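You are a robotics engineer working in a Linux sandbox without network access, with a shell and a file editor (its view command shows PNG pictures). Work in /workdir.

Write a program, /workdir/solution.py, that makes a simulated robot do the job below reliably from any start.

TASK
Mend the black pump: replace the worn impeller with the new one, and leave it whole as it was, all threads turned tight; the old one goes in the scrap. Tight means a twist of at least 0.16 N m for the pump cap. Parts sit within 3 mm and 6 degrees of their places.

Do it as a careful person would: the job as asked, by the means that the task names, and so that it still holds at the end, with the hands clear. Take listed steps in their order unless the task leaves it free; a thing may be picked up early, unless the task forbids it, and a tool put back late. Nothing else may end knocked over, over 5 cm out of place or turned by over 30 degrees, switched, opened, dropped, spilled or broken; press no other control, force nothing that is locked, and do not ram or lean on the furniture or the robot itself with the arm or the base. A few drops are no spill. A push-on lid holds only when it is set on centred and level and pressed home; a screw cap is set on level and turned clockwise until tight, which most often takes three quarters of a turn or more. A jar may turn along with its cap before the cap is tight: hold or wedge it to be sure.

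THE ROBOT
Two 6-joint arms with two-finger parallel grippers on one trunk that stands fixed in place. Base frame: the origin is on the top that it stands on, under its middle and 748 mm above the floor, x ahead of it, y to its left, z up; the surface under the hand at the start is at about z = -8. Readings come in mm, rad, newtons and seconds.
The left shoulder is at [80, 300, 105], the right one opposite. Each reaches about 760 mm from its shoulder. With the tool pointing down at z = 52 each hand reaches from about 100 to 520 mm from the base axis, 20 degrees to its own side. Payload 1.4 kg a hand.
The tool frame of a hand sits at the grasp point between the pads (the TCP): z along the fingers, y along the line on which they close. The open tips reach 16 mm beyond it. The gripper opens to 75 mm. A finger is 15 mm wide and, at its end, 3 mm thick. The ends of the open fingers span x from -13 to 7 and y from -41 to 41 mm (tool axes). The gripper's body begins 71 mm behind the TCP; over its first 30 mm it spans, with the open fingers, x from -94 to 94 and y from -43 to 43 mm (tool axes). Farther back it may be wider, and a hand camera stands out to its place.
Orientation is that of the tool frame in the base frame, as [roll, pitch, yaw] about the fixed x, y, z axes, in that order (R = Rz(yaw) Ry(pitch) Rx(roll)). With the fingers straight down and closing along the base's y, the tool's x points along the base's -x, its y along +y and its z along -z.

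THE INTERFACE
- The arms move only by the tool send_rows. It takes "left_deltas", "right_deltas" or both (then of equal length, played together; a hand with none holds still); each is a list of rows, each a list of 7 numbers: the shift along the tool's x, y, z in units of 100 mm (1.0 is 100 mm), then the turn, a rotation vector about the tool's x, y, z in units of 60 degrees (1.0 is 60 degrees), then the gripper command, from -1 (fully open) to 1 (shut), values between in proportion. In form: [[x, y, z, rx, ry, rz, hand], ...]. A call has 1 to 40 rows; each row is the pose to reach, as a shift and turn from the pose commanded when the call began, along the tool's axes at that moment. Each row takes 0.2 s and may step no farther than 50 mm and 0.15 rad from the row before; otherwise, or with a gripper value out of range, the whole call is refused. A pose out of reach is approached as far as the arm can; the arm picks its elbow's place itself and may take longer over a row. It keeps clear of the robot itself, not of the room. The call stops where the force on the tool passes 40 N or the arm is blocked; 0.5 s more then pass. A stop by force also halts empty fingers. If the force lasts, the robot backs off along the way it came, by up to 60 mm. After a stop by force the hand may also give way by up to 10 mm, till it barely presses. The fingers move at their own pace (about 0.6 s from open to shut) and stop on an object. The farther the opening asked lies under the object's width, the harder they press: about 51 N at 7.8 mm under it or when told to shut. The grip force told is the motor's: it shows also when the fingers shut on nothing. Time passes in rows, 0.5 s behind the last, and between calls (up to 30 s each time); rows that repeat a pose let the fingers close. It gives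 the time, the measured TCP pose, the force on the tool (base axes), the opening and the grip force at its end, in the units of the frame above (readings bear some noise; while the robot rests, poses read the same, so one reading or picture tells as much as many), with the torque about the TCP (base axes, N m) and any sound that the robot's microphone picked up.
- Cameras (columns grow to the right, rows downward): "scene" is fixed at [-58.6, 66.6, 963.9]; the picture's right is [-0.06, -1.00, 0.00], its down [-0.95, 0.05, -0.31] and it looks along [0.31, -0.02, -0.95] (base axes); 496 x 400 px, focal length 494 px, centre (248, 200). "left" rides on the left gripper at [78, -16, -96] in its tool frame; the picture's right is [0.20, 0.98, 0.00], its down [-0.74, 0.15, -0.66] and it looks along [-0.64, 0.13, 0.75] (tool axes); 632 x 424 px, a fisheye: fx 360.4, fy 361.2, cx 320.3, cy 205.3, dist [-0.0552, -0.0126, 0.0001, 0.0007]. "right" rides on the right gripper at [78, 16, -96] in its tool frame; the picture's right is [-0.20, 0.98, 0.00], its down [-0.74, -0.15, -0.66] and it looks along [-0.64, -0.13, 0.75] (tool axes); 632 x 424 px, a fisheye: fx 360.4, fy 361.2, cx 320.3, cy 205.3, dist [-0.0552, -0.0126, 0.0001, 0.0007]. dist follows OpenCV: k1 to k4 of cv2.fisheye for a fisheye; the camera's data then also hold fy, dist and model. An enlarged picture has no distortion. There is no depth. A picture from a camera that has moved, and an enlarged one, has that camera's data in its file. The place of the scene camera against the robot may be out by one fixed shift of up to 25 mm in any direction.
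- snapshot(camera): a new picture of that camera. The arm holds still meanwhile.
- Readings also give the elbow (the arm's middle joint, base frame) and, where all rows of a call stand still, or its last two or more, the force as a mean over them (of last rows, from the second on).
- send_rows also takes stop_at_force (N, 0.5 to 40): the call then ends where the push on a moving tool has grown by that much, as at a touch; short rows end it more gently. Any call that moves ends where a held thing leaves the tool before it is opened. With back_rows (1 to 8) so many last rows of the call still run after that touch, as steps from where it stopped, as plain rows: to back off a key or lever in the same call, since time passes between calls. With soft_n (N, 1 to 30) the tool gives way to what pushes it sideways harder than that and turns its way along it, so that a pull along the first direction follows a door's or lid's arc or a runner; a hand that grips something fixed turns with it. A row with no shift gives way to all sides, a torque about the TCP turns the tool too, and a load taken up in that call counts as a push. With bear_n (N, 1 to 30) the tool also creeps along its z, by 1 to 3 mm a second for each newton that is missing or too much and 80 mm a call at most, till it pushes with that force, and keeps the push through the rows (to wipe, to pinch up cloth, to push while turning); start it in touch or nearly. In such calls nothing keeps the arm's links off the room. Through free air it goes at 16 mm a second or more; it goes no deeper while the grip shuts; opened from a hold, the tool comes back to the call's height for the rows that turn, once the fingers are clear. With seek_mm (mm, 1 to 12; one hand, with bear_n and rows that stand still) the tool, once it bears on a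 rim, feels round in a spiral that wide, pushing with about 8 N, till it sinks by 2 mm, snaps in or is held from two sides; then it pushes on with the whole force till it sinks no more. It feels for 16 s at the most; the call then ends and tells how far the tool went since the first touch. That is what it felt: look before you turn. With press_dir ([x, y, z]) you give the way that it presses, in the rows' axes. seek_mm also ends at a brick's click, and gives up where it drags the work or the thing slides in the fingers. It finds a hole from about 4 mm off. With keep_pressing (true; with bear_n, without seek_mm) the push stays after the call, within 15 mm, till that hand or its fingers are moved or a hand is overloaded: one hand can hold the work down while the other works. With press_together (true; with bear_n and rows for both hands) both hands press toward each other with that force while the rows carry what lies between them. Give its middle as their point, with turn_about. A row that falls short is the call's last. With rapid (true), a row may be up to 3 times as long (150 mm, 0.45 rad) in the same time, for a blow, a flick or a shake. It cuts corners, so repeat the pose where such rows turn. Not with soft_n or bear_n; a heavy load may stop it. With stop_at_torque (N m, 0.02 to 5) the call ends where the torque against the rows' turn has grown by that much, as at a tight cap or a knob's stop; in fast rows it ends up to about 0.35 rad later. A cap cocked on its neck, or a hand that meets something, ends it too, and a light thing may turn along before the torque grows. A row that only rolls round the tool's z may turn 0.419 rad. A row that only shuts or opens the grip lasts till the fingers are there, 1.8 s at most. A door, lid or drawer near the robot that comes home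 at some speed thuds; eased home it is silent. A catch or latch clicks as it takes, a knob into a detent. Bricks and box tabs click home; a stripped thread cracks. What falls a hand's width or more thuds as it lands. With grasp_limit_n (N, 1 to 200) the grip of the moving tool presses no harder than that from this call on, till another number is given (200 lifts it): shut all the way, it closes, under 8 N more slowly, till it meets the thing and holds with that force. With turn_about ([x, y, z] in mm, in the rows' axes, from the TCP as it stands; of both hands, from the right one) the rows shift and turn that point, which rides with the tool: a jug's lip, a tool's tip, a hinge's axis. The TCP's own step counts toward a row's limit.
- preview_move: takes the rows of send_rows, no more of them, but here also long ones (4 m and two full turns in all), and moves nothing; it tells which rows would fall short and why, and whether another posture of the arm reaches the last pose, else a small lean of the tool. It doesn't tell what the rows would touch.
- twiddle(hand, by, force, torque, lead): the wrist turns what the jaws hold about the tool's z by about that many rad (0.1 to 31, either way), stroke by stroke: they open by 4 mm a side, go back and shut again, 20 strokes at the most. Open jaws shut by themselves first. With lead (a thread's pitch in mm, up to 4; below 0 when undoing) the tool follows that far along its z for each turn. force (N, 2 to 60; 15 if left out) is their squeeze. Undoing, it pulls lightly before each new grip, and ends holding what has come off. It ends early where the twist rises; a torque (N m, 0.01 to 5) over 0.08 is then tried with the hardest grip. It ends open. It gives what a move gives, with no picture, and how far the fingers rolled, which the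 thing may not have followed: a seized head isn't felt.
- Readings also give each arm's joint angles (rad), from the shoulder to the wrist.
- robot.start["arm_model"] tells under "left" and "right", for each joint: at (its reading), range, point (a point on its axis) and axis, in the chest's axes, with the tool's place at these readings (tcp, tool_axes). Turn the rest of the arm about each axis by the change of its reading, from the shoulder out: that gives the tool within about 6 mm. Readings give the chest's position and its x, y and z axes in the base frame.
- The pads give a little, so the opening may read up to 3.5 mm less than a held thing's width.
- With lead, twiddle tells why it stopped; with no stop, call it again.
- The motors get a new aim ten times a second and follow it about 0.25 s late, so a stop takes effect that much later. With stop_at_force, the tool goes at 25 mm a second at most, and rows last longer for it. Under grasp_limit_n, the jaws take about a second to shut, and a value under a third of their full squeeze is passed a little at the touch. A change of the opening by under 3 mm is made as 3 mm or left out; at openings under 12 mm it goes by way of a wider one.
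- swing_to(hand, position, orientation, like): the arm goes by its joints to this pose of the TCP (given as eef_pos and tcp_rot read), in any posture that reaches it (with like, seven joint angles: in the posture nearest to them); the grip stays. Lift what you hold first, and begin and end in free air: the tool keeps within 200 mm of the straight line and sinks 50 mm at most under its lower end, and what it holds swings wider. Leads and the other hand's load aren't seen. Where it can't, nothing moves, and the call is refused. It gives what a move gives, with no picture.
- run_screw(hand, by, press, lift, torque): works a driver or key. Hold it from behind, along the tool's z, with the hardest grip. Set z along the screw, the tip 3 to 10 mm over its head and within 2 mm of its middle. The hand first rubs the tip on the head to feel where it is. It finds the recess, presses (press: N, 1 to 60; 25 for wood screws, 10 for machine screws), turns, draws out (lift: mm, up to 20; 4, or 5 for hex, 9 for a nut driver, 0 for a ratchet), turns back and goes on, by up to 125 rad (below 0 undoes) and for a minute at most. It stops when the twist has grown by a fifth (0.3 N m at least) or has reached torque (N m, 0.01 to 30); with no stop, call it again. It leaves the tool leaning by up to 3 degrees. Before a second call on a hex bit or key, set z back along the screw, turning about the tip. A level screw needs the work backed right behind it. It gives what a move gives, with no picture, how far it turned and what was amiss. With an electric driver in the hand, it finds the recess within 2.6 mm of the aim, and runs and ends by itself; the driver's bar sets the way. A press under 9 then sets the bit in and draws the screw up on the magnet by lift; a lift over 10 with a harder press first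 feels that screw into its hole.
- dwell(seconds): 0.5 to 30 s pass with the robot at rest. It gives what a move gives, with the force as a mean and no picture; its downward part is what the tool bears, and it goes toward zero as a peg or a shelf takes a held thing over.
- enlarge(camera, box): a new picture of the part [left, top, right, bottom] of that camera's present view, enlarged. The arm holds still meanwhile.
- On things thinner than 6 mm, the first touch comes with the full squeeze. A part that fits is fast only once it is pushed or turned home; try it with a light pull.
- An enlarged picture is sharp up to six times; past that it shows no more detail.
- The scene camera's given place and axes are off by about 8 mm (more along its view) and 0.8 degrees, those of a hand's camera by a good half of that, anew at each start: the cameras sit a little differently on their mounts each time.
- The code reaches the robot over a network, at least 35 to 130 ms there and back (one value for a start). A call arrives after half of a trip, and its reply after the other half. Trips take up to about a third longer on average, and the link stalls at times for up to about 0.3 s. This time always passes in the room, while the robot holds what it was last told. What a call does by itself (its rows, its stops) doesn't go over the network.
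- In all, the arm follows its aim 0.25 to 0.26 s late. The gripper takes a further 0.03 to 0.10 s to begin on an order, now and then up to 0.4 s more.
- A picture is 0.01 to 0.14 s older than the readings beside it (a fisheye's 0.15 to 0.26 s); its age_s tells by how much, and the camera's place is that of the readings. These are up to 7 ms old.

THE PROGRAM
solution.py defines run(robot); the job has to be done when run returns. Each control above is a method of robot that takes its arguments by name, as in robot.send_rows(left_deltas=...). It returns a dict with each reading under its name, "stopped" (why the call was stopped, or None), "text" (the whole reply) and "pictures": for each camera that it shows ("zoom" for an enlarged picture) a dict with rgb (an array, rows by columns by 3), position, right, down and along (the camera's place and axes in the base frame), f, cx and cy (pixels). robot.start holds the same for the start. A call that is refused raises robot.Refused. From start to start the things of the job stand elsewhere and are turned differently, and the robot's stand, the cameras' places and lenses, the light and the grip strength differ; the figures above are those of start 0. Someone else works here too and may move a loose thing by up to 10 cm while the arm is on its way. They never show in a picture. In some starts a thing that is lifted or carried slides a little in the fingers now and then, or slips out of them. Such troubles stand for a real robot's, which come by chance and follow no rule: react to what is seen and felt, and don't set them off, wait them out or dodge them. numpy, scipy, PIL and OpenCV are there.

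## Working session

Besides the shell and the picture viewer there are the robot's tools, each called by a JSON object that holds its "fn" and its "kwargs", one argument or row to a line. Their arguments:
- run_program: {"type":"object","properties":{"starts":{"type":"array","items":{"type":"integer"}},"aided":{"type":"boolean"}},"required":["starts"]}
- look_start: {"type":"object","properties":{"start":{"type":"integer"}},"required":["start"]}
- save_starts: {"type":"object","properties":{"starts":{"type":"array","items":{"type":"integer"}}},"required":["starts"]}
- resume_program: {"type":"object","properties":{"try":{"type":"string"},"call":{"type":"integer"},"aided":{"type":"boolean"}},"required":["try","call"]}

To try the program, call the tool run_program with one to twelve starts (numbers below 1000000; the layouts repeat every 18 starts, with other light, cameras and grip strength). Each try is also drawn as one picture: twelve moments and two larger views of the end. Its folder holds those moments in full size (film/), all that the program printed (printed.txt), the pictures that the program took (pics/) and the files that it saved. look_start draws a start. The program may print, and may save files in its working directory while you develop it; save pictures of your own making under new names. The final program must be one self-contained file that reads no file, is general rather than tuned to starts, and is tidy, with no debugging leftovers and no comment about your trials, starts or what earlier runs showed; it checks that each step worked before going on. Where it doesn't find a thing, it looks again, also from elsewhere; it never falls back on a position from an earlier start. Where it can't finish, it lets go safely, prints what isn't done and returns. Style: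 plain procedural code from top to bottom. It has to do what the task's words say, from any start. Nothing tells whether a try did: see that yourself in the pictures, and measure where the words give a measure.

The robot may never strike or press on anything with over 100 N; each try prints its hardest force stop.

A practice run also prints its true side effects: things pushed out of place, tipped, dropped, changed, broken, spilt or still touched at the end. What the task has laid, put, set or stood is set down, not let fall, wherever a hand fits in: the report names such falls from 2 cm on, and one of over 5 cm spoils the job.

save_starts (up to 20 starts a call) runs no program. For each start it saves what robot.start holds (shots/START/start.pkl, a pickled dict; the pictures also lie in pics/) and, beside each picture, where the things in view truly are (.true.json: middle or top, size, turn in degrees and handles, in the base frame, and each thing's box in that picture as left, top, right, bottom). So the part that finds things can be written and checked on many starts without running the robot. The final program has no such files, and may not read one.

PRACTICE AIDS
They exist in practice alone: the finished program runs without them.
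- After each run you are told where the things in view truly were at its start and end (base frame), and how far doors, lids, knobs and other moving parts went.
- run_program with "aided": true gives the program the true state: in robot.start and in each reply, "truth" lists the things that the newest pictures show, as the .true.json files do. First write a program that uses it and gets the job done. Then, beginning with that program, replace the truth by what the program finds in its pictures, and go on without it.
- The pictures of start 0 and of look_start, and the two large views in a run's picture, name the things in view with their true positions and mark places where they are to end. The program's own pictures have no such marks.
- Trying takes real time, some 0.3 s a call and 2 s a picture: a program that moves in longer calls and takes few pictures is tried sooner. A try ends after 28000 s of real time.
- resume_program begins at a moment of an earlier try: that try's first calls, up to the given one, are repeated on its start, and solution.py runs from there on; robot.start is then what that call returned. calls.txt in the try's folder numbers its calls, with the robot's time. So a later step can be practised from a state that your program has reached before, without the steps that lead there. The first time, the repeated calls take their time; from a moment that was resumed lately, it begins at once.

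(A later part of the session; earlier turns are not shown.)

```bash
cd /workdir && cat src/00_head.py src/10_arm.py src/20_camera.py src/30_shapes.py
```

```text
"""Replace the worn impeller of the drain pump.

Things are found and measured by fitting their outlines to pictures from the hands' cameras. The arm nearer to the
pump does the work; the other one brings what lies out of its reach. The steps are listed in run(), at the end.

Lengths are in mm, angles in rad. A pose is a pair (position, rotation matrix).
"""
from types import SimpleNamespace

import cv2
import numpy as np
from scipy.optimize import least_squares
from scipy.spatial.transform import Rotation

UP = np.array([0.0, 0.0, 1.0])


class Setback(Exception):
    """A step did not work; it may be tried again."""


class NotFound(Setback):
    """A search from all places has not shown a thing."""


def unit(v):
    return v / (np.linalg.norm(v, axis=-1, keepdims=True) + 1e-12)


def turn(vector):
    """Rotation matrix of a rotation vector."""
    return cv2.Rodrigues(np.asarray(vector, float))[0]


def turn_vector(matrix):
    return Rotation.from_matrix(matrix).as_rotvec()


def about_z(angle):
    c, s = np.cos(angle), np.sin(angle)
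    return np.array([[c, -s, 0], [s, c, 0], [0, 0, 1.0]])


def turn_between(a, b):
    """The shortest rotation that takes direction a to direction b."""
    axis = np.cross(a, b)
    return turn(unit(axis) * np.arctan2(np.linalg.norm(axis), a @ b))


def nearest_rotation(matrix):
    u, _, vt = np.linalg.svd(matrix)
    return u @ vt


def wrap(angle, period=2 * np.pi):
    return (angle + period / 2) % period - period / 2


def heading(rotation):
    """Turn about the vertical of something that stands about upright."""
    level = turn_between(rotation[:, 2], UP) @ rotation
    return np.arctan2(level[1, 0], level[0, 0])


def compose(a, b):
    return a[0] + a[1] @ b[0], a[1] @ b[1]


def inverse(a):
    return -a[1].T @ a[0], a[1].T


def upright(x, y, z, yaw=0.0):
    return np.array([x, y, z], float), about_z(yaw)


# ---------------------------------------------------------------- arms

JOINTS = [0, 1, 3, 4, 5, 6]
POINTING_DOWN = np.diag([-1.0, 1.0, -1.0])
LIMIT_MARGIN = 0.045
MM_PER_RAD = 45.0


def make_arm(robot, side):
    model = robot.start["arm_model"][side]
    chest = np.array(robot.start["chest position"], float)
    arm = SimpleNamespace(
        robot=robot, side=side, reading=robot.start, opening=75.0,
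        zero=np.array(model["at"])[JOINTS], limits=np.array(model["range"])[JOINTS],
        points=np.array(model["point"])[JOINTS] + chest, axes=unit(np.array(model["axis"], float)[JOINTS]),
        tool=(np.array(model["tcp"]) + chest, nearest_rotation(np.array(model["tool_axes"]).T)),
        offsets=np.zeros(6), mount=None, held=None, hold=None)
    arm.base = arm.points[0, :2]
    arm.home = bearing(arm, read_pose(arm)[0])
    arm.aim = joints_of(arm)
    return arm


def reading(arm, name):
    return arm.reading[arm.side + "_" + name]


def read_pose(arm):
    return np.array(reading(arm, "eef_pos"), float), Rotation.from_euler("xyz", reading(arm, "tcp_rot")).as_matrix()


def forward(arm, q):
    """Tool pose, Jacobian and joint places at joint angles q."""
    rotation, shift, axes, points = np.eye(3), np.zeros(3), [], []
    for axis, point, change in zip(arm.axes, arm.points, q - arm.zero):
        axes.append(rotation @ axis)
        points.append(rotation @ point + shift)
        step = turn(axis * change)
        shift, rotation = shift + rotation @ (point - step @ point), rotation @ step
    pose = compose((shift, rotation), arm.tool)
    axes, points = np.array(axes), np.array(points)
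    return pose, np.vstack([np.cross(axes, pose[0] - points).T, axes.T]), points


def solve_joints(arm, pose, q):
    """Joint angles for a tool pose, followed from q; None if the arm is too short."""
    q = np.array(q, float)
    for _ in range(40):
        now, jacobian, _ = forward(arm, q)
        error = np.r_[pose[0] - now[0], turn_vector(pose[1] @ now[1].T)]
        if np.abs(error[:3]).max() < 0.01 and np.abs(error[3:]).max() < 1e-4:
            return q
        step = np.linalg.lstsq(jacobian, error, rcond=None)[0]
        q += step * min(1.0, 0.4 / np.abs(step).max())
    return None


def joints_of(arm):
    """The true joint angles, as far as the offsets of their readings are known."""
    q = np.array(reading(arm, "joint angles"))[JOINTS]
    solved = solve_joints(arm, read_pose(arm), q)
    return arm.offsets + (q if solved is None else solved)


def tool_pose(arm):
    return forward(arm, joints_of(arm))[0]


def held_pose(arm):
    return compose(tool_pose(arm), arm.hold)


def keep_within_limits(arm, q, margin):
    return np.clip(q, arm.limits[:, 0] + arm.offsets + margin, arm.limits[:, 1] + arm.offsets - margin)


def bearing(arm, position):
    offset = position[:2] - arm.base
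    return np.arctan2(offset[1], offset[0])


def posture_for(arm, pose):
    """Elbow-up joint angles for a pose with the fingers about downward; None if out of reach."""
    direction = bearing(arm, pose[0])
    roll = wrap(heading(pose[1] @ POINTING_DOWN) - direction)
    sign = arm.axes[0, 2]
    q = solve_joints(arm, pose, [sign * direction, 0.5, 1.4, 1.2, np.pi / 2, -sign * roll])
    return q if q is not None and np.all(q == keep_within_limits(arm, q, LIMIT_MARGIN)) else None


def rows_for(arm, aims):
    start, spin, rows = inverse(forward(arm, arm.aim - arm.offsets)[0]), np.zeros(3), []
    for q in aims:
        shift, rotation = compose(start, forward(arm, q - arm.offsets)[0])
        short = turn_vector(rotation)
        spin = min((short, short - 2 * np.pi * unit(short)), key=lambda option: np.linalg.norm(option - spin))
        rows.append([*(shift / 100), *(spin / (np.pi / 3)), 1 - 2 * arm.opening / 75])
    return {arm.side + "_deltas": rows}


def check_fingers(arm):
    thing = arm.held
    if thing and reading(arm, "finger_gap") < max(1.0, thing.grip.width - 6):
        thing.pose, thing.seat, thing.lost = held_pose(arm), None, True
        thing.left_at = thing.pose[0]
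        arm.held = None
        raise Setback(f"the {thing.name} has left the fingers")


def in_short_steps(arm, aims):
    """The aims, with more put between them wherever a step would be too long for a row."""
    filled = []
    for previous, aim in zip([arm.aim, *aims], aims):
        shift, rotation = compose(inverse(forward(arm, previous)[0]), forward(arm, aim)[0])
        parts = int(max(np.linalg.norm(shift) / 42, np.linalg.norm(turn_vector(rotation)) / 0.135)) + 1
        filled += list(np.linspace(previous, aim, parts + 1)[1:])
    return filled


def send(arm, aims):
    """Plays joint aims as rows, keeps track of the aim that is left standing and tells whether all were in reach."""
    aims = in_short_steps(arm, aims)
    for first in range(0, len(aims), 18):
        batch = aims[first:first + 18]
        arm.reading = arm.robot.send_rows(**rows_for(arm, batch))
        cut_short = bool(arm.reading["stopped"]) or "out of reach" in arm.reading["text"]
        arm.aim = joints_of(arm) if cut_short else batch[-1]
        check_fingers(arm)
        if arm.reading["stopped"]:
            raise Setback(f"the {arm.side} arm was stopped on its way")
        if cut_short:
            return False
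    return True


def friction_lag(arm, q):
    """How far each joint trails its aim; the shoulder's friction grows with its load."""
    stretch = np.linalg.norm(forward(arm, q)[2][4, :2] - arm.base)
    return np.array([7.5, 1.5 + 0.052 * stretch, 12.5, 10.0, 10.0, 11.0]) * 1e-3


def follow(arm, path, free=True):
    """Follows a joint path, leading each joint by the lag that its friction causes; free means through free air."""
    before = joints_of(arm)
    lead, last, aims = arm.aim - before, before, []
    for q in path:
        moving, lag = np.abs(q - last) > 1e-3, friction_lag(arm, q)
        lead = np.where(moving, np.sign(q - last) * lag, np.clip(lead, -lag, lag))
        last = np.where(moving, q, last)
        aims.append(q + lead)
    if send(arm, aims) and free:
        after = joints_of(arm)
        slid = (after - before) * np.sign(lead) > 0.006
        arm.aim = arm.aim - 0.4 * slid * (arm.aim - after - lead)


def follow_poses(arm, poses, free):
    path = [joints_of(arm)]
    for pose in poses:
        q = solve_joints(arm, pose, path[-1])
        if q is None:
            raise Setback(f"the {arm.side} arm cannot reach far enough")
        path.append(keep_within_limits(arm, q, 0.02))
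    follow(arm, path[1:], free)


def move_straight(arm, pose, step, free=True):
    start = tool_pose(arm)
    shift, spin = pose[0] - start[0], turn_vector(pose[1] @ start[1].T)
    count = int(max(np.linalg.norm(shift) / step, np.linalg.norm(spin) / 0.09)) + 1
    parts = np.arange(1, count + 1) / count
    follow_poses(arm, [(start[0] + part * shift, turn(part * spin) @ start[1]) for part in parts], free)


def rise(arm, height, step, free=True, way=UP):
    """Moves straight up by that height, or by as much of it as is in reach."""
    position, axes = tool_pose(arm)
    for part in np.linspace(1, 0.1, 10):
        pose = position + part * height * way, axes
        if solve_joints(arm, pose, joints_of(arm)) is not None:
            move_straight(arm, pose, step, free)
            return


def pose_error(arm, pose):
    """What is missing to a pose: three lengths, and three angles weighted as lengths."""
    now = tool_pose(arm)
    return np.r_[pose[0] - now[0], MM_PER_RAD * turn_vector(pose[1] @ now[1].T)]


def best_correction(arm, pose):
    """Joint changes toward a pose nearby. A joint that moves lands roughly, so few of them are moved."""
    error = pose_error(arm, pose)
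    jacobian = forward(arm, joints_of(arm))[1] * np.repeat([1, MM_PER_RAD], 3)[:, None]
    options = []
    for used in grid_of(*[(0, 1)] * 6)[1:]:
        change = np.linalg.lstsq(jacobian * used, error, rcond=None)[0] * used
        options.append((np.sum((jacobian @ change - error) ** 2) + np.sum((0.0012 * jacobian * used) ** 2), change))
    return min(options, key=lambda option: option[0])[1]


def settle(arm, pose, within, tries=8):
    """Moves to a pose nearby and corrects until the readings agree with it."""
    if np.linalg.norm(pose_error(arm, pose)) > 6:
        move_straight(arm, pose, 5.0)
    for _ in range(tries):
        if np.linalg.norm(pose_error(arm, pose)) < within:
            break
        before, change = joints_of(arm), best_correction(arm, pose)
        follow(arm, [before + change])
        stuck = (joints_of(arm) - before) * np.sign(change) < 0.4 * np.abs(change)
        arm.aim = arm.aim - 0.002 * stuck * np.sign(change)


def press(arm, force):
    """Pushes straight down, a little at a time, until the arm feels that force (N)."""
    position, axes = forward(arm, arm.aim)[0]
    for depth in np.arange(1, 25) * 2.5:
        q = solve_joints(arm, (position - depth * UP, axes), arm.aim)
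        if q is None or reading(arm, "wrist_force")[2] > force:
            return
        send(arm, [q])


def relax(arm):
    """Takes the push, pull or twist off the arm."""
    send(arm, [joints_of(arm)])


def set_opening(arm, opening):
    """Opens or shuts the fingers and returns the gap that they come to."""
    arm.opening, arm.held = opening, None
    send(arm, [arm.aim] * 2)
    return reading(arm, "finger_gap")


# ---------------------------------------------------------------- pictures

# Tints: the least and the greatest values of log(red / green) and log(red / blue).
RED, BROWN = ((0.28, 0.25), (3, 3)), ((0.06, 0.2), (0.45, 1.0))
PALE, BLUE = ((-0.35, -0.6), (0.17, 0.42)), ((-3, -3), (-0.1, -0.28))


def tone_of(rgb):
    return np.log(rgb + 22)


def make_view(picture):
    """A picture with its camera's pose.

    Its tone is a colour scale on which edges count alike in sun and shade; sharpness is how exact (mm) they are.
    """
    axes = nearest_rotation(np.array([picture["right"], picture["down"], picture["along"]], float).T)
    rgb = picture["rgb"].astype(np.float32)
    burnt_out = cv2.erode((np.median(rgb, axis=2) > 240).astype(np.float32), np.ones((7, 7)))
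    return SimpleNamespace(
        pose=(np.array(picture["position"], float), axes), rgb=rgb, tone=tone_of(rgb),
        burnt_out=burnt_out, sharpness=0.22,
        focal=np.array([picture["f"], picture.get("fy", picture["f"])]),
        centre=np.array([picture["cx"], picture["cy"]]) - 0.5,
        fisheye=picture["dist"] if picture.get("model") == "fisheye" else None,
        size=np.array(rgb.shape[1::-1]), blocked=np.zeros(rgb.shape[:2], np.uint8), fields={})


def suited_to(thing, view):
    """A red thing is best seen by redness alone, in which shadows have no edges."""
    if thing.tint is not RED:
        return view
    red, green, _ = cv2.split(cv2.GaussianBlur(view.rgb, (0, 0), 0.8) + 4)
    redness = np.clip(np.log(red / green), 0.2, 0.8)
    return SimpleNamespace(**{**vars(view), "tone": np.dstack([redness] * 3), "sharpness": 0.7, "fields": {}})


def project(view, points):
    """Pixels of points; those behind the camera land far outside the picture."""
    local = (points - view.pose[0]) @ view.pose[1]
    if view.fisheye is None:
        plane = local[..., :2] / np.maximum(local[..., 2:], 1e-2)
    else:
        radius = np.linalg.norm(local[..., :2], axis=-1, keepdims=True) + 1e-9
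        angle = np.minimum(np.arctan2(radius, local[..., 2:]), 1.45)
        plane = local[..., :2] / radius * angle * np.polyval([*view.fisheye[::-1], 1.0], angle ** 2)
    return plane * view.focal + view.centre


def sample(image, pixels):
    """Interpolated values of an image at an array of pixels; zero outside."""
    flat = pixels.reshape(-1, 2).astype(np.float32)
    padded = np.pad(flat, ((0, -len(flat) % 512), (0, 0))).reshape(-1, 512, 2)
    values = cv2.remap(image, padded, None, cv2.INTER_LINEAR)
    return values.reshape(-1, *image.shape[2:])[:len(flat)].reshape(*pixels.shape[:-1], *image.shape[2:])


def in_sight(view, pixels):
    inside = np.all((pixels > 3) & (pixels < view.size - 4), axis=-1)
    return inside & (sample(view.blocked, pixels) == 0)


def pixels_per_mm(view, point):
    return view.focal[0] / np.linalg.norm(point - view.pose[0])


def edge_field(view, blur):
    """Per pixel, the edge direction as (cos, sin) of twice its angle, so that clutter averages to zero."""
    blur = max(0.5, round(blur * 2) / 2)
    if blur not in view.fields:
        smooth = cv2.GaussianBlur(view.tone, (0, 0), 0.7 + 0.15 * blur)
        gx, gy = cv2.Sobel(smooth, -1, 1, 0) / 8, cv2.Sobel(smooth, -1, 0, 1) / 8
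        xx, yy, xy = (gx * gx).mean(2), (gy * gy).mean(2), (gx * gy).mean(2)
        floor = (0.03 / (1 + 0.15 * blur)) ** 2 + 3 * np.median(xx + yy)
        field = np.dstack([xx - yy, 2 * xy]) * ((view.blocked == 0) / (xx + yy + floor))[..., None]
        view.fields[blur] = cv2.GaussianBlur(field, (0, 0), blur) * np.float32(np.hypot(1, blur / 1.6))
    return view.fields[blur]


# ---------------------------------------------------------------- shapes
# A shape holds edge samples, round rods whose outline depends on the viewpoint, and solids that hide them.
# An edge sample is: point, tangent, the normals of its two faces, its rounding, its weight.

def new_shape():
    return SimpleNamespace(edges=np.zeros((0, 14)), rods=[], solids=[])


def add_edges(shape, points, tangents, face_a, face_b, rounding=0.0, weight=1.0):
    ones = np.ones((len(points), 1))
    parts = [points, tangents * ones, face_a * ones, face_b * ones, rounding * ones, weight * ones]
    shape.edges = np.vstack([shape.edges, np.hstack(parts)])


def spaced(a, b, spacing, count=None):
    a, b = np.array(a, float), np.array(b, float)
    count = count or max(2, round(np.linalg.norm(b - a) / spacing))
    return a + (b - a) * ((np.arange(count) + 0.5) / count)[:, None]


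def add_line(shape, a, b, face_a, face_b, spacing, rounding=0.0, weight=1.0):
    add_edges(shape, spaced(a, b, spacing), unit(np.subtract(b, a)), face_a, face_b, rounding, weight)


def add_ring(shape, radius, level, facing=1, axis=2, centre=(0, 0, 0), weight=1.0, spacing=2.5, hole=False):
    """The circle where a cylinder's wall meets an end face that looks along (1) or against (-1) the axis."""
    count = max(12, round(radius) * round(2 * np.pi / spacing))
    angle = (np.arange(count)[:, None] + 0.5) * 2 * np.pi / count
    u, v, w = np.roll(np.eye(3), 2 - axis, axis=0)
    radial = np.cos(angle) * u + np.sin(angle) * v
    points = np.array(centre) + level * w + radius * radial
    add_edges(shape, points, np.cross(w, radial), facing * w, -radial if hole else radial, 0.0, weight)


def add_cylinder(shape, radius, low, high, axis=2, centre=(0, 0, 0), bore=0.0):
    along, centre = np.eye(3)[axis], np.array(centre, float)
    shape.rods.append((spaced(centre + low * along, centre + high * along, 2.5), along, radius))
    shape.solids.append(("tube", axis, centre, low + 0.3, high - 0.3, radius - 0.3, bore and bore + 0.3))


def add_box(shape, low, high, rounding=0.0, weight=1.0, yaw=0.0, spacing=3.0):
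    low, high, frame = np.array(low, float), np.array(high, float), about_z(yaw)
    middle, half = (low + high) / 2, (high - low) / 2 - rounding
    for axis in range(3):
        i, j = (axis + 1) % 3, (axis + 2) % 3
        for sign_i, sign_j in ((1, 1), (1, -1), (-1, 1), (-1, -1)):
            a, b = sign_i * frame[:, i], sign_j * frame[:, j]
            point, span = frame @ middle + a * half[i] + b * half[j], frame[:, axis] * half[axis]
            add_line(shape, point - span, point + span, a, b, spacing, rounding, weight)
    shrink = 0.3 + 0.35 * rounding
    shape.solids.append(("box", frame, low + shrink, high - shrink))


def slab_span(start, step, low, high):
    step = np.where(np.abs(step) < 1e-9, 1e-9, step)
    a, b = (low - start) / step, (high - start) / step
    return np.minimum(a, b), np.maximum(a, b)


def circle_span(start, step, radius):
    a, b = (step * step).sum(1) + 1e-9, (start * step).sum(1)
    root = np.sqrt(np.maximum(b * b - a * ((start * start).sum(1) - radius ** 2), 0))
    return (-b - root) / a, (-b + root) / a


def hidden(solids, points, eye):
    """Which points a solid hides from the eye."""
    result = np.zeros(len(points), bool)
    for kind, *solid in solids:
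        if kind == "box":
            frame, low, high = solid
            enter, leave = slab_span(points @ frame, (eye - points) @ frame, low, high)
            result |= np.maximum(enter.max(1), 0) < np.minimum(leave.min(1), 1)
            continue
        axis, centre, low, high, radius, bore = solid
        start, step, across = points - centre, eye - points, [i for i in range(3) if i != axis]
        enter, leave = slab_span(start[:, axis], step[:, axis], low, high)
        outer = circle_span(start[:, across], step[:, across], radius)
        inner = circle_span(start[:, across], step[:, across], bore)
        enter, leave = np.maximum(np.maximum(enter, outer[0]), 0), np.minimum(np.minimum(leave, outer[1]), 1)
        result |= (enter < leave) & ((enter < inner[0]) | (leave > inner[1]))
    return result


def outline(shape, eye):
    """Points, tangents and weights of the edges of a shape that show from an eye given in its own frame."""
    point, tangent, a, b = (shape.edges[:, k:k + 3] for k in (0, 3, 6, 9))
    rounding, weight = shape.edges[:, 12:13], shape.edges[:, 13]
    ray = unit(eye - point)
    front_a, front_b = (a * ray).sum(1) > 0.03, (b * ray).sum(1) > 0.03
    crease, bisector, grazing = front_a & front_b, unit(a + b), unit(np.cross(tangent, ray))
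    grazing *= np.sign((grazing * bisector).sum(1, keepdims=True))
    points = [point + rounding * np.where(crease[:, None], bisector, grazing)]
    tangents = [tangent]
    weights = [weight * (front_a | front_b) * np.where(crease, np.where(rounding[:, 0] > 1, 0.0, 0.7), 1.0)]
    for centres, along, radius in shape.rods:
        offset = (eye - centres[0]) - (eye - centres[0]) @ along * along
        cosine = radius / max(radius, np.linalg.norm(offset))
        sideways = np.sqrt(1 - cosine ** 2) * np.cross(along, unit(offset))
        for side in (1, -1):
            points.append(centres + radius * (cosine * unit(offset) + side * sideways))
            tangents.append(np.tile(along, (len(centres), 1)))
            weights.append(np.ones(len(centres)))
    points, tangents, weights = np.vstack(points), np.vstack(tangents), np.concatenate(weights)
    weights = weights * ~hidden(shape.solids, points, eye)
    return points, tangents, weights
```

```bash
cd /workdir && cat src/40_fit.py src/45_fingers.py src/50_parts.py src/55_routes.py src/60_hand.py
```

```text
# ---------------------------------------------------------------- fitting shapes to pictures

def behind(view, points, others):
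    """Which points are hidden from the camera by some (shape, pose) pairs."""
    result = np.zeros(len(points), bool)
    for shape, (origin, axes) in others:
        result |= hidden(shape.solids, (points - origin) @ axes, (view.pose[0] - origin) @ axes)
    return result


def seen_edges(view, shape, pose, others=()):
    """Visible edge samples of a shape at a pose, in the base frame; others are (shape, pose) pairs in the way."""
    points, tangents, weights = outline(shape, (view.pose[0] - pose[0]) @ pose[1])
    points, tangents = points @ pose[1].T + pose[0], tangents @ pose[1].T
    keep = (weights > 0) & in_sight(view, project(view, points)) & ~behind(view, points, others)
    return points[keep], tangents[keep], weights[keep]


def pixels_and_normals(view, points, tangents):
    pixels = project(view, points)
    along = unit(project(view, points + tangents) - pixels)
    return pixels, along[..., ::-1] * [1, -1]


def edge_agreement(view, points, tangents, blur):
    """How well the picture shows an edge of the right direction at each sample."""
    pixels, normals = pixels_and_normals(view, points, tangents)
    field = sample(edge_field(view, blur), pixels)
    nx, ny = normals[..., 0], normals[..., 1]
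    return field[..., 0] * (nx * nx - ny * ny) + field[..., 1] * 2 * nx * ny


def edge_candidates(view, pixels, normals, reach):
    """Offsets and strengths of the steps in colour across each edge sample."""
    offsets = np.arange(-reach - 2, reach + 3, dtype=float)
    along = normals[:, ::-1] * [1, -1]
    grid = (pixels[:, None, None] + offsets[:, None, None] * normals[:, None, None]
            + np.arange(-3.0, 3.1, 1.5)[:, None] * along[:, None, None])
    profile = sample(view.tone, np.clip(grid, 0, view.size - 1)).mean(2)
    slope = np.sqrt(((profile[:, 2:] - profile[:, :-2]) ** 2).mean(2)) / 2
    left, middle, right = slope[:, :-2], slope[:, 1:-1], slope[:, 2:]
    peak = (middle > left) & (middle >= right)
    exact = offsets[2:-2] + peak * 0.5 * (right - left) / np.maximum(2 * middle - left - right, 1e-6)
    floor = 0.014 + 2 * np.percentile(slope, 30)
    return exact, peak * middle ** 2 / (middle ** 2 + floor ** 2) * (0.6 + 0.4 * np.minimum(middle / 0.15, 1))


def edge_measurements(view, shape, pose, width, others):
    """Edge candidates across each visible edge sample, and how the samples move with the pose.

    A sample counts for little where the picture is burnt out, since no edge could show there.
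    """
    points, tangents, weights = seen_edges(view, shape, pose, others)
    if len(points) < 12:
        return None
    pixels, normals = pixels_and_normals(view, points, tangents)
    weights = weights * (1 - 0.7 * sample(view.burnt_out, pixels))
    offsets, strengths = edge_candidates(view, pixels, normals, int(2.5 * width + 2))
    slope = np.stack([((project(view, points + 0.1 * e) - pixels) * normals).sum(1) * 10 for e in np.eye(3)], 1)
    return offsets, strengths, weights, np.hstack([slope, np.cross(points - pose[0], slope)])


def fit(sights, pose, reach, slack, others=(), prior=None):
    """Refines the pose of a thing; returns it with the share of its visible edges that the pictures confirm.

    sights are (view, shape) pairs; reach is how far off (mm) an edge may be at first;
    slack is how far the pose may stray from the prior one.
    """
    prior = prior or pose
    scale = pixels_per_mm(sights[0][0], pose[0])
    finest, share, stiffness = max(0.7, sights[0][0].sharpness * scale), 0.0, 1 / np.array(slack) ** 2
    for width in [*np.geomspace(max(reach * scale / 2, finest), finest, 6), finest]:
        measured = [edge_measurements(view, shape, pose, width, others) for view, shape in sights]
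        if None in measured:
            return pose, 0.0
        offsets, strengths, weights, jacobian = (np.concatenate(part) for part in zip(*measured))
        astray = np.r_[pose[0] - prior[0], turn_vector(pose[1] @ prior[1].T)]
        step = np.zeros(6)
        for _ in range(5):
            likely = strengths * np.exp(-0.5 * ((offsets - (jacobian @ step)[:, None]) / width) ** 2)
            total = likely.sum(1)
            target = (likely * offsets).sum(1) / (total + 1e-9)
            trust = weights * total / (total + 0.15) / (3 * width) ** 2
            step = np.linalg.solve(jacobian.T @ (jacobian * trust[:, None]) + np.diag(stiffness),
                                   jacobian.T @ (trust * target) - stiffness * astray)
        pose = pose[0] + step[:3], turn(step[3:]) @ pose[1]
        near = strengths * np.exp(-0.5 * ((offsets - (jacobian @ step)[:, None]) / (1.5 * finest)) ** 2)
        share = (weights * near.max(1)).sum() / weights.sum()
    return pose, share


def grid_of(*axes):
    return np.stack(np.meshgrid(*axes, indexing="ij"), -1).reshape(-1, len(axes))


def steps(limit, step):
    count = int(np.ceil(limit / step))
    return np.arange(-count, count + 1) * step


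def best_places(view, shape, pose, shifts, turns, blur, count, apart, others=()):
    """The poses among given shifts and turns about its own axis at which a shape best matches the picture."""
    blur *= pixels_per_mm(view, pose[0])
    found = []
    for angle in turns:
        rotation = pose[1] @ about_z(angle)
        points, tangents, weights = seen_edges(view, shape, (pose[0], rotation), others)
        if len(points) < 12:
            continue
        pick = slice(None, None, len(points) // 160 + 1)
        scores = edge_agreement(view, points[pick] + shifts[:, None], tangents[pick], blur) @ weights[pick]
        scores /= weights[pick].sum()
        found += [(scores[k], angle, shifts[k]) for k in np.argsort(-scores)[:20 * count]]
    kept = []
    for score, angle, shift in sorted(found, key=lambda entry: -entry[0]):
        if len(kept) < count and all(np.linalg.norm(shift - s) + 30 * abs(angle - a) > apart for _, a, s in kept):
            kept.append((score, angle, shift))
    return [(pose[0] + shift, pose[1] @ about_z(angle)) for _, angle, shift in kept]


def locate(view, shape, pose, spread, turns=(0.0,), lean=0.05, others=()):
    """Searches for a shape within spread (mm, level and upward) of a pose; gives the pose and its share.

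    Distance and tilt show least in a picture, so the best match is tried again at other ones.
    """
    step = max(1.2, spread[0] / 9)
    shifts = grid_of(steps(spread[0], step), steps(spread[0], step), steps(spread[1], 1.6 * step)) @ pose[1].T
    slack = (spread[0], spread[0], max(spread[1], 0.5), lean, lean, 0.2)

    def refined(start, reach):
        tilt = turn_between(start[1][:, 2], pose[1][:, 2])
        return fit([(view, shape)], start, reach, slack, others, (pose[0], tilt @ start[1]))

    places = best_places(view, shape, pose, shifts, turns, 0.6 * step, 4, 2 * step, others)
    fits = [refined(pose, 1.5)] + [refined(place, 1.3 * step + 1) for place in places]
    position, axes = max(fits, key=lambda found: found[1])[0]
    ray = unit(points_of(shape, (position, axes)).mean(0) - view.pose[0])
    depths = (pose[0] - position) @ ray + steps(spread[1], 4)
    fits += [refined((position + depth * ray, axes), 1.5) for depth in depths if spread[1] > 4]
    best = max(fits, key=lambda found: found[1])
    for _ in range(2 if lean > 0.02 and best[1] > 0 else 0):
        position, axes = best[0]
        pivot = position + axes[:, 2] * shape.edges[:, 2].min()
        tilts = [turn(0.028 * np.array([np.cos(a), np.sin(a), 0])) for a in np.arange(6) * np.pi / 3]
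        starts = [(pivot + tilt @ (position - pivot), tilt @ axes) for tilt in tilts]
        starts += [(position + lift * axes[:, 2], axes) for lift in (-2, 2)]
        rival = max((refined(start, 1.5) for start in starts), key=lambda found: found[1])
        if rival[1] < best[1] + 0.005:
            break
        best = rival
    return best


# ---------------------------------------------------------------- the hand in its own camera

FINGER_BOX = [170, 90, 480, 298]
# Along a finger, in the tool frame: z, x of the side nearest the camera, x of the far side, thickness.
FINGER_STATIONS = [(16.0, 5.7, -5.3, 2.6), (-0.4, 6.0, -19.7, 5.5), (-11.3, 6.0, -25.8, 7.5),
                   (-45.0, 6.1, -44.6, 21.5), (-75.0, 8.0, -50.0, 34.0)]


def finger_corners(gap, sign):
    return np.array([[(near, sign * gap / 2, z), (near, sign * (gap / 2 + thick), z),
                      (far, sign * (gap / 2 + thick), z), (far, sign * gap / 2, z)]
                     for z, near, far, thick in FINGER_STATIONS])


def finger_shape(gap):
    """The outline of the open fingers as the hand's camera sees it."""
    shape, toward = new_shape(), np.array([1.0, 0, 0])
    for sign in (1, -1):
        corners = finger_corners(gap, sign)
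        lines = [(corners[0, 0], corners[0, 1]), (corners[0, 0], corners[0, 3])]
        lines += [(a[k], b[k]) for a, b in zip(corners[:3], corners[1:4]) for k in (1, 3)]
        for a, b in lines:
            add_edges(shape, spaced(a, b, 0, 3 + int(np.linalg.norm(b - a) / 2.5)), unit(b - a), toward, toward)
    return shape


def block_fingers(view, tool, gap):
    """Marks the pixels that the fingers cover."""
    for sign in (1, -1):
        corners = finger_corners(gap, sign) @ tool[1].T + tool[0]
        for a, b in zip(corners[:-1], corners[1:]):
            hull = cv2.convexHull(np.round(project(view, np.vstack([a, (a + b) / 2, b]))).astype(np.int32))
            cv2.fillConvexPoly(view.blocked, hull, 255)
            cv2.polylines(view.blocked, [hull], True, 255, 1 + 2 * round(view.focal[0] / 170))


def locate_fingers(sights, tool):
    """Where the fingers are according to the uncorrected camera, and how well they show."""
    shifts = grid_of(*[steps(14, 1.4)] * 3) @ tool[1].T
    scores = 0
    for view, shape in sights:
        points, tangents, _ = seen_edges(view, shape, tool)
        scores = scores + edge_agreement(view, points[::2] + shifts[:, None], tangents[::2], 4).mean(1)
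    slack = (3, 3, 3, 0.005, 0.005, 0.005)
    return max((fit(sights, (tool[0] + shifts[k], tool[1]), 1.6, slack=slack) for k in np.argsort(-scores)[:9:3]),
               key=lambda found: found[1])


# ---------------------------------------------------------------- the things of the job
# Each has its origin in the middle of its underside. Heights in the pump are taken from the table.

IMPELLER_SEAT, SHAFT_TOP, STRAINER_SEAT, CAP_SEAT, THREAD_START, RIM = 45.0, 56.5, 71.0, 72.3, 78.3, 82.0
THREAD_LEAD = 3.0 / (2 * np.pi)


def pump_shape(cap_height):
    """x points to the yellow block, y along the thin pipe; cap_height is None when the cap is off."""
    shape = new_shape()
    add_box(shape, (-78, -51.8, 0), (78, 51.8, 3), spacing=3.9)
    add_box(shape, (-32, -27, 3), (34.5, 27, 31), weight=0.6)
    add_box(shape, (36.5, -34, 3), (64, 34, 37), rounding=3.8)
    add_cylinder(shape, 33.6, 38, 72, bore=28.5)
    add_ring(shape, 33.6, 38, facing=-1, weight=0.5)
    add_cylinder(shape, 37.2, 71, 72, bore=30.7)
    add_ring(shape, 37.2, 72)
    add_cylinder(shape, 10.9, -71, -32, axis=0, centre=(0, 0, 54.6))
    add_ring(shape, 10.9, -71, facing=-1, axis=0, centre=(0, 0, 54.6))
    add_cylinder(shape, 8.4, 32, 70.6, axis=1, centre=(-10.9, 0, 55))
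    add_ring(shape, 8.4, 70.6, axis=1, centre=(-10.9, 0, 55))
    for x, y in grid_of((-68, 68), (-42, 42)):
        add_ring(shape, 4.1, 3.9, centre=(x, y, 0), weight=0.5)
    if cap_height:
        add_cylinder(shape, 37.2, cap_height, cap_height + 22.3)
        add_ring(shape, 37.2, cap_height + 22.3)
    else:
        add_cylinder(shape, 33.3, 72, 81, bore=30.7)
        add_ring(shape, 33.3, 81.7)
        add_ring(shape, 30.7, 80.9, hole=True)
    return shape


def cap_shape():
    """The grip bar lies along x."""
    shape = new_shape()
    add_cylinder(shape, 37.2, 0, 22.3, bore=34)
    shape.solids.append(("tube", 2, np.zeros(3), 20.6, 22.3, 35, 0))
    add_ring(shape, 37.2, 0, facing=-1)
    add_ring(shape, 34, 0, facing=-1, hole=True)
    add_ring(shape, 34, 20.3, facing=-1, weight=0.6, hole=True)
    add_ring(shape, 37.2, 22.3)
    add_ring(shape, 35.6, 24.6, weight=0.3)
    add_box(shape, (-26.9, -6.4, 22.5), (26.9, 6.4, 42.3), rounding=2.1, spacing=2.1)
    return shape


def add_disc(shape, radius, thickness):
    add_ring(shape, radius, 0, facing=-1, spacing=2)
    add_ring(shape, radius, thickness, spacing=2)
    shape.solids.append(("tube", 2, np.zeros(3), 0.3, thickness - 0.3, radius - 0.3, 0))


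def strainer_shape():
    shape = new_shape()
    add_disc(shape, 30.5, 2.5)
    add_cylinder(shape, 6.5, 2.5, 19)
    add_ring(shape, 6.5, 19, spacing=1.5)
    for outer, facing in grid_of((27.0, 21.5, 16.0), (1, -1)):
        add_ring(shape, outer, 1.25 + 1.25 * facing, facing, weight=0.3, hole=True)
        add_ring(shape, outer - 2.7, 1.25 + 1.25 * facing, facing, weight=0.3)
    return shape


def impeller_shape():
    """A vane, and a flat of the hexagonal hole, face along x."""
    shape = new_shape()
    add_disc(shape, 24, 2)
    add_cylinder(shape, 7.8, 2, 22.6)
    add_ring(shape, 7.8, 22.6, spacing=1.5)
    add_ring(shape, 4.3, 0, facing=-1, hole=True)
    for k in range(6):
        add_box(shape, (6.5, -0.9, 2), (22.8, 0.9, 10.3), yaw=k * np.pi / 3, spacing=2.3, weight=0.6)
    return shape


def tray_shape():
    """Its outline alone: the rolled rim and the foot of its wall."""
    shape, corner, points, outward = new_shape(), 10.5, [], []
    for k in range(4):
        frame, (far, wide) = about_z(k * np.pi / 2), np.roll((62.5, 47.5), k)
        side = spaced(frame @ (far, corner - wide, 0), frame @ (far, wide - corner, 0), 3)
        radial = np.array([frame @ about_z(angle)[:, 0] for angle in np.arange(0.5, 5) * np.pi / 10])
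        points += [side, frame @ (far - corner, wide - corner, 0) + corner * radial]
        outward += [np.tile(frame[:, 0], (len(side), 1)), radial]
        shape.solids.append(("box", frame, np.array([far - 2, 6 - wide, 12]), np.array([far, wide - 6, 23])))
    points, outward = np.vstack(points), np.vstack(outward)
    tangents, wall = np.cross(UP, outward), unit(outward - 0.2 * UP)
    add_edges(shape, points + 22.3 * UP, tangents, UP, wall, rounding=2.7)
    add_edges(shape, points + 2 * UP - 4 * outward, tangents, -UP, wall, rounding=2.0)
    return shape


def leaflet_shape():
    """A ruled sheet on a stand that leans back toward +y; its last panel shows the pump from above."""
    shape, frame = new_shape(), turn([-0.47, 0, 0])
    front, foot = -frame[:, 1], np.array([0, -96.5, 0])
    lines = [((x, 0), (x, 297)) for x in (-210, 210)] + [((x, 7), (x, 263)) for x in (-68, 68)]
    lines += [((-210, z), (210, z)) for z in (0, 135, 263, 297)]
    lines += [((x, 16), (x, 93)) for x in (73, 196)] + [((73, z), (196, z)) for z in (16, 93)]
    for (x0, z0), (x1, z1) in lines:
        add_line(shape, foot + frame @ (x0, 0, z0), foot + frame @ (x1, 0, z1), front, front, 8)
    shape.solids.append(("box", frame, foot @ frame + (-210, 0.5, 0), foot @ frame + (210, 60, 297)))
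    shape.solids.append(("box", np.eye(3), np.array([-210.0, -60, 0]), np.array([210.0, 96, 60])))
    return shape


def stand_shape(arms):
    """The robot's own post and the plates under its arms."""
    shape = new_shape()
    add_cylinder(shape, 56, -10, 90)
    add_cylinder(shape, 35, 90, 600)
    for arm in arms:
        add_box(shape, np.r_[arm.base - (36, 100), -10], np.r_[arm.base + (36, 100), 20])
    return shape


def make_grip(level, width, opening, facing=1, side=0.0):
    """Where the pads close on a part, from its top (facing 1) or its underside (-1), and how wide it is there."""
    return SimpleNamespace(level=level, width=width, opening=opening, facing=facing, side=side)


def make_thing(name, shape, radius=0, period=2 * np.pi, tint=None, grain=3.0, top=None, under=None):
    """period is the turn after which it looks the same, grain the size of its finest pattern.

    seat will be its pose in the pump while it is there, left_at the place where it was last known to be.
    """
    return SimpleNamespace(name=name, shape=shape, radius=radius, period=period, tint=tint, grain=grain,
                           top=top, under=under, grip=top, pose=None, seat=None, lost=True, left_at=None)


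def make_cell(robot):
    arms = [make_arm(robot, side) for side in ("left", "right")]
    cell = SimpleNamespace(
        robot=robot, arms=arms, worker=arms[0], helper=arms[1], table=-4.0, surveyed=None, landmarks=[],
        stand=make_thing("robot's stand", stand_shape(arms)),
        leaflet=make_thing("leaflet", leaflet_shape()),
        pump=make_thing("pump", pump_shape(CAP_SEAT)),
        tray=make_thing("scrap tray", tray_shape(), 75, np.pi, RED),
        cap=make_thing("cap", cap_shape(), 37, np.pi, PALE, 3.0,
                       make_grip(34, 12.8, 34), make_grip(6, 3.2, 24, -1, 35.5)),
        strainer=make_thing("strainer", strainer_shape(), 31, 0.0, BLUE, 1.5,
                            make_grip(14.5, 13, 26), make_grip(2, 61, 75, -1)),
        worn=make_thing("worn impeller", impeller_shape(), 24, np.pi / 3, BROWN, 2.0,
                        make_grip(19.5, 15.6, 25), make_grip(2, 48, 64, -1)),
        new=make_thing("new impeller", impeller_shape(), 24, np.pi / 3, PALE, 2.0,
                       make_grip(18.5, 15.6, 26), make_grip(2, 48, 64, -1)))
    cell.stand.pose, cell.stand.lost = upright(0, 0, 0), False
    cell.things = [cell.stand, cell.leaflet, cell.pump, cell.tray, cell.cap, cell.strainer, cell.worn, cell.new]
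    return cell


def points_of(shape, pose):
    return shape.edges[:, :3] @ pose[1].T + pose[0]


def tilt_of(axes):
    return np.arccos(np.clip(axes[2, 2], -1, 1))


# ---------------------------------------------------------------- keeping clear

SAFE_GAP = 22.0
HAND_BODY = np.vstack([grid_of(np.linspace(-94, 100, 8), (-43, -15, 15, 43), (-71, -115)),
                       grid_of((-90, -44, 10), (-45, 0, 45), (-160, -220))])
HAND_SOLIDS = [("box", np.eye(3), HAND_BODY.min(0), HAND_BODY.max(0))]


def distance_to(solids, pose, points):
    local, distances = (points - pose[0]) @ pose[1], []
    for kind, *solid in solids:
        if kind == "box":
            frame, low, high = solid
            beyond = np.maximum(low - local @ frame, local @ frame - high)
        else:
            axis, centre, low, high, radius, _ = solid
            along, across = (local - centre)[:, axis], np.linalg.norm(np.delete(local - centre, axis, 1), axis=1)
            beyond = np.c_[np.maximum(low - along, along - high), across - radius]
        distances.append(np.linalg.norm(np.maximum(beyond, 0), axis=1))
    return np.min(distances, axis=0)


def hand_points(arm, poses):
    """Points on the hand and on what it holds, at some tool poses."""
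    local = [HAND_BODY] + [finger_corners(arm.opening, sign).reshape(-1, 3) for sign in (1, -1)]
    if arm.held:
        local.append(points_of(arm.held.shape, arm.hold)[::12])
    return np.vstack([np.vstack(local) @ axes.T + position for position, axes in poses])


def other_arm(cell, arm):
    return cell.helper if arm is cell.worker else cell.worker


def obstacles(cell, arm, ignore=()):
    """Solids and poses of all that this arm's hand has to keep clear of."""
    things = [t for t in cell.things if t.pose and all(t is not other for other in (arm.held, *ignore))]
    return [(t.shape.solids, t.pose) for t in things] + [(HAND_SOLIDS, tool_pose(other_arm(cell, arm)))]


def clearance(cell, arm, poses, ignore=()):
    """The smallest gap between the hand and the things around it, over some tool poses."""
    points = hand_points(arm, poses)
    return min(distance_to(*obstacle, points).min() for obstacle in obstacles(cell, arm, ignore))


def hand_pose(arm, position, roll=0.0):
    """Fingers down, rolled from the arm's own direction."""
    return np.array(position, float), about_z(bearing(arm, position) + roll) @ POINTING_DOWN


def lean_to_reach(arm, pose):
    """Joint angles for a pose, leaning the hand outward as little as is needed; None if no lean helps."""
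    axis = about_z(bearing(arm, pose[0])) @ [0, -1, 0]
    postures = (posture_for(arm, (pose[0], turn(axis * lean) @ pose[1])) for lean in np.arange(0, 0.9, 0.06))
    return next((q for q in postures if q is not None), None)


def passes_own_body(arm, path):
    rows = rows_for(arm, path[::-1][::len(path) // 40 + 1][::-1])
    return "every row is in reach" in arm.robot.preview_move(**rows)["text"]


def joint_path(stops):
    return [q for a, b in zip(stops, stops[1:])
            for q in np.linspace(a, b, int(np.max(np.abs(b - a) / [0.08, 0.08, 0.09, 0.1, 0.1, 0.12])) + 2)[1:]]


def route_stop(arm, q, height, radius):
    """The posture q, raised to a height and, unless that is None, moved in or out to a radius."""
    position, axes = forward(arm, q)[0]
    if position[2] >= height and radius is None:
        return q
    place = arm.base + unit(position[:2] - arm.base) * radius if radius else position[:2]
    return lean_to_reach(arm, (np.r_[place, max(position[2], height)], axes))


def routes(cell, arm, start, goal):
    """Joint paths, the lowest first, that swing at the smaller radius of their ends if they can."""
    ends = [forward(arm, q)[0][0] for q in (start, goal)]
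    if np.linalg.norm(ends[0] - ends[1]) < 70:
        yield joint_path([start, goal])
    inner = max(150, min(np.linalg.norm(end[:2] - arm.base) for end in ends))
    for radius in (inner, 220, None):
        corners = (start, None), (start, radius), (goal, radius), (goal, None)
        for height in cell.table + np.array([70, 100, 135, 165, 195]):
            stops = [route_stop(arm, q, height, r) for q, r in corners]
            if all(q is not None for q in stops):
                yield joint_path([start, *stops, goal])


def travel(cell, arm, pose):
    """Takes the hand to a pose by a route that keeps clear of everything known."""
    start, goal = joints_of(arm), lean_to_reach(arm, pose)
    if goal is None:
        raise Setback(f"the {arm.side} arm cannot reach far enough")
    room = clearance(cell, arm, [forward(arm, q)[0] for q in (start, goal)]) - 3
    for gap in (min(SAFE_GAP, room), min(8, room - 3)):
        for path in routes(cell, arm, start, goal):
            if clearance(cell, arm, [forward(arm, q)[0] for q in path]) >= gap and passes_own_body(arm, path):
                follow(arm, path)
                if np.linalg.norm(pose_error(arm, forward(arm, goal)[0])) > 25:
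                    raise Setback(f"the {arm.side} arm has fallen short of its goal")
                return
    raise Setback(f"no clear way for the {arm.side} arm")


def parking_place(arm):
    """Drawn in along the way that the arm stood at first, which is known to be free."""
    return np.r_[arm.base, 165] + about_z(arm.home) @ [150, 0, 0]


def park(cell, arm, roll=0.0):
    pose = hand_pose(arm, parking_place(arm), roll)
    if np.linalg.norm(pose_error(arm, pose)) > 15:
        travel(cell, arm, pose)


# ---------------------------------------------------------------- looking with a hand

PUMP_BOX, PART_BOX = [130, 0, 510, 255], [200, 0, 460, 230]


def take_picture(robot, camera, box):
    reply = robot.enlarge(camera=camera, box=box) if box else robot.snapshot(camera=camera)
    return make_view(next(iter(reply["pictures"].values())))


def calibrate_camera(cell, arm):
    """Finds how the hand's camera really sits, from the outline of the fingers against the table."""
    best, inward = 0.0, -np.sign(arm.base[1])
    for roll in (0, 0.8 * inward, -0.6 * inward):
        park(cell, arm, roll)
        sights = []
        for opening in (75, 40):
            set_opening(arm, opening)
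            arm.reading = arm.robot.dwell(seconds=0.5)
            sights.append((take_picture(arm.robot, arm.side, FINGER_BOX), finger_shape(reading(arm, "finger_gap"))))
        fingers, share = locate_fingers(sights, read_pose(arm))
        if share > best:
            best, arm.mount = share, compose(inverse(fingers), read_pose(arm))
        if best > 0.68:
            break


def look(arm, box):
    """A picture from the hand, taken once the arm is at rest, since pictures lag behind the readings."""
    arm.reading = arm.robot.dwell(seconds=0.5)
    check_fingers(arm)
    view, tool = take_picture(arm.robot, arm.side, box), tool_pose(arm)
    view.pose = compose(compose(tool, arm.mount or upright(0, 0, 0)), compose(inverse(read_pose(arm)), view.pose))
    block_fingers(view, tool, reading(arm, "finger_gap"))
    return view


def calibrate_joints(arm, sightings):
    """Finds the joint offsets with which several sightings of a fixed, upright thing agree.

    A sighting is the read joint angles and the thing's pose in the tool frame.
    """
    def misfit(x):
        seen = [compose(forward(arm, q + x[4:])[0], pose) for q, pose in sightings]
        errors = [np.r_[p + RIM * axes[:, 2] - x[:3], 90 * turn_vector(axes @ about_z(-x[3]))] for p, axes in seen]
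        return np.concatenate([*errors, x[4:] * [60, 50, 35, 14, 14, 10]])

    first = compose(forward(arm, sightings[0][0])[0], sightings[0][1])
    guess = np.r_[first[0] + RIM * UP, heading(first[1]), np.zeros(6)]
    x = least_squares(misfit, guess, loss="soft_l1", x_scale=[1] * 3 + [0.01] * 7).x
    arm.aim, arm.offsets = arm.aim + x[4:] - arm.offsets, x[4:]
    return upright(x[0], x[1], x[2] - RIM, x[3])
```

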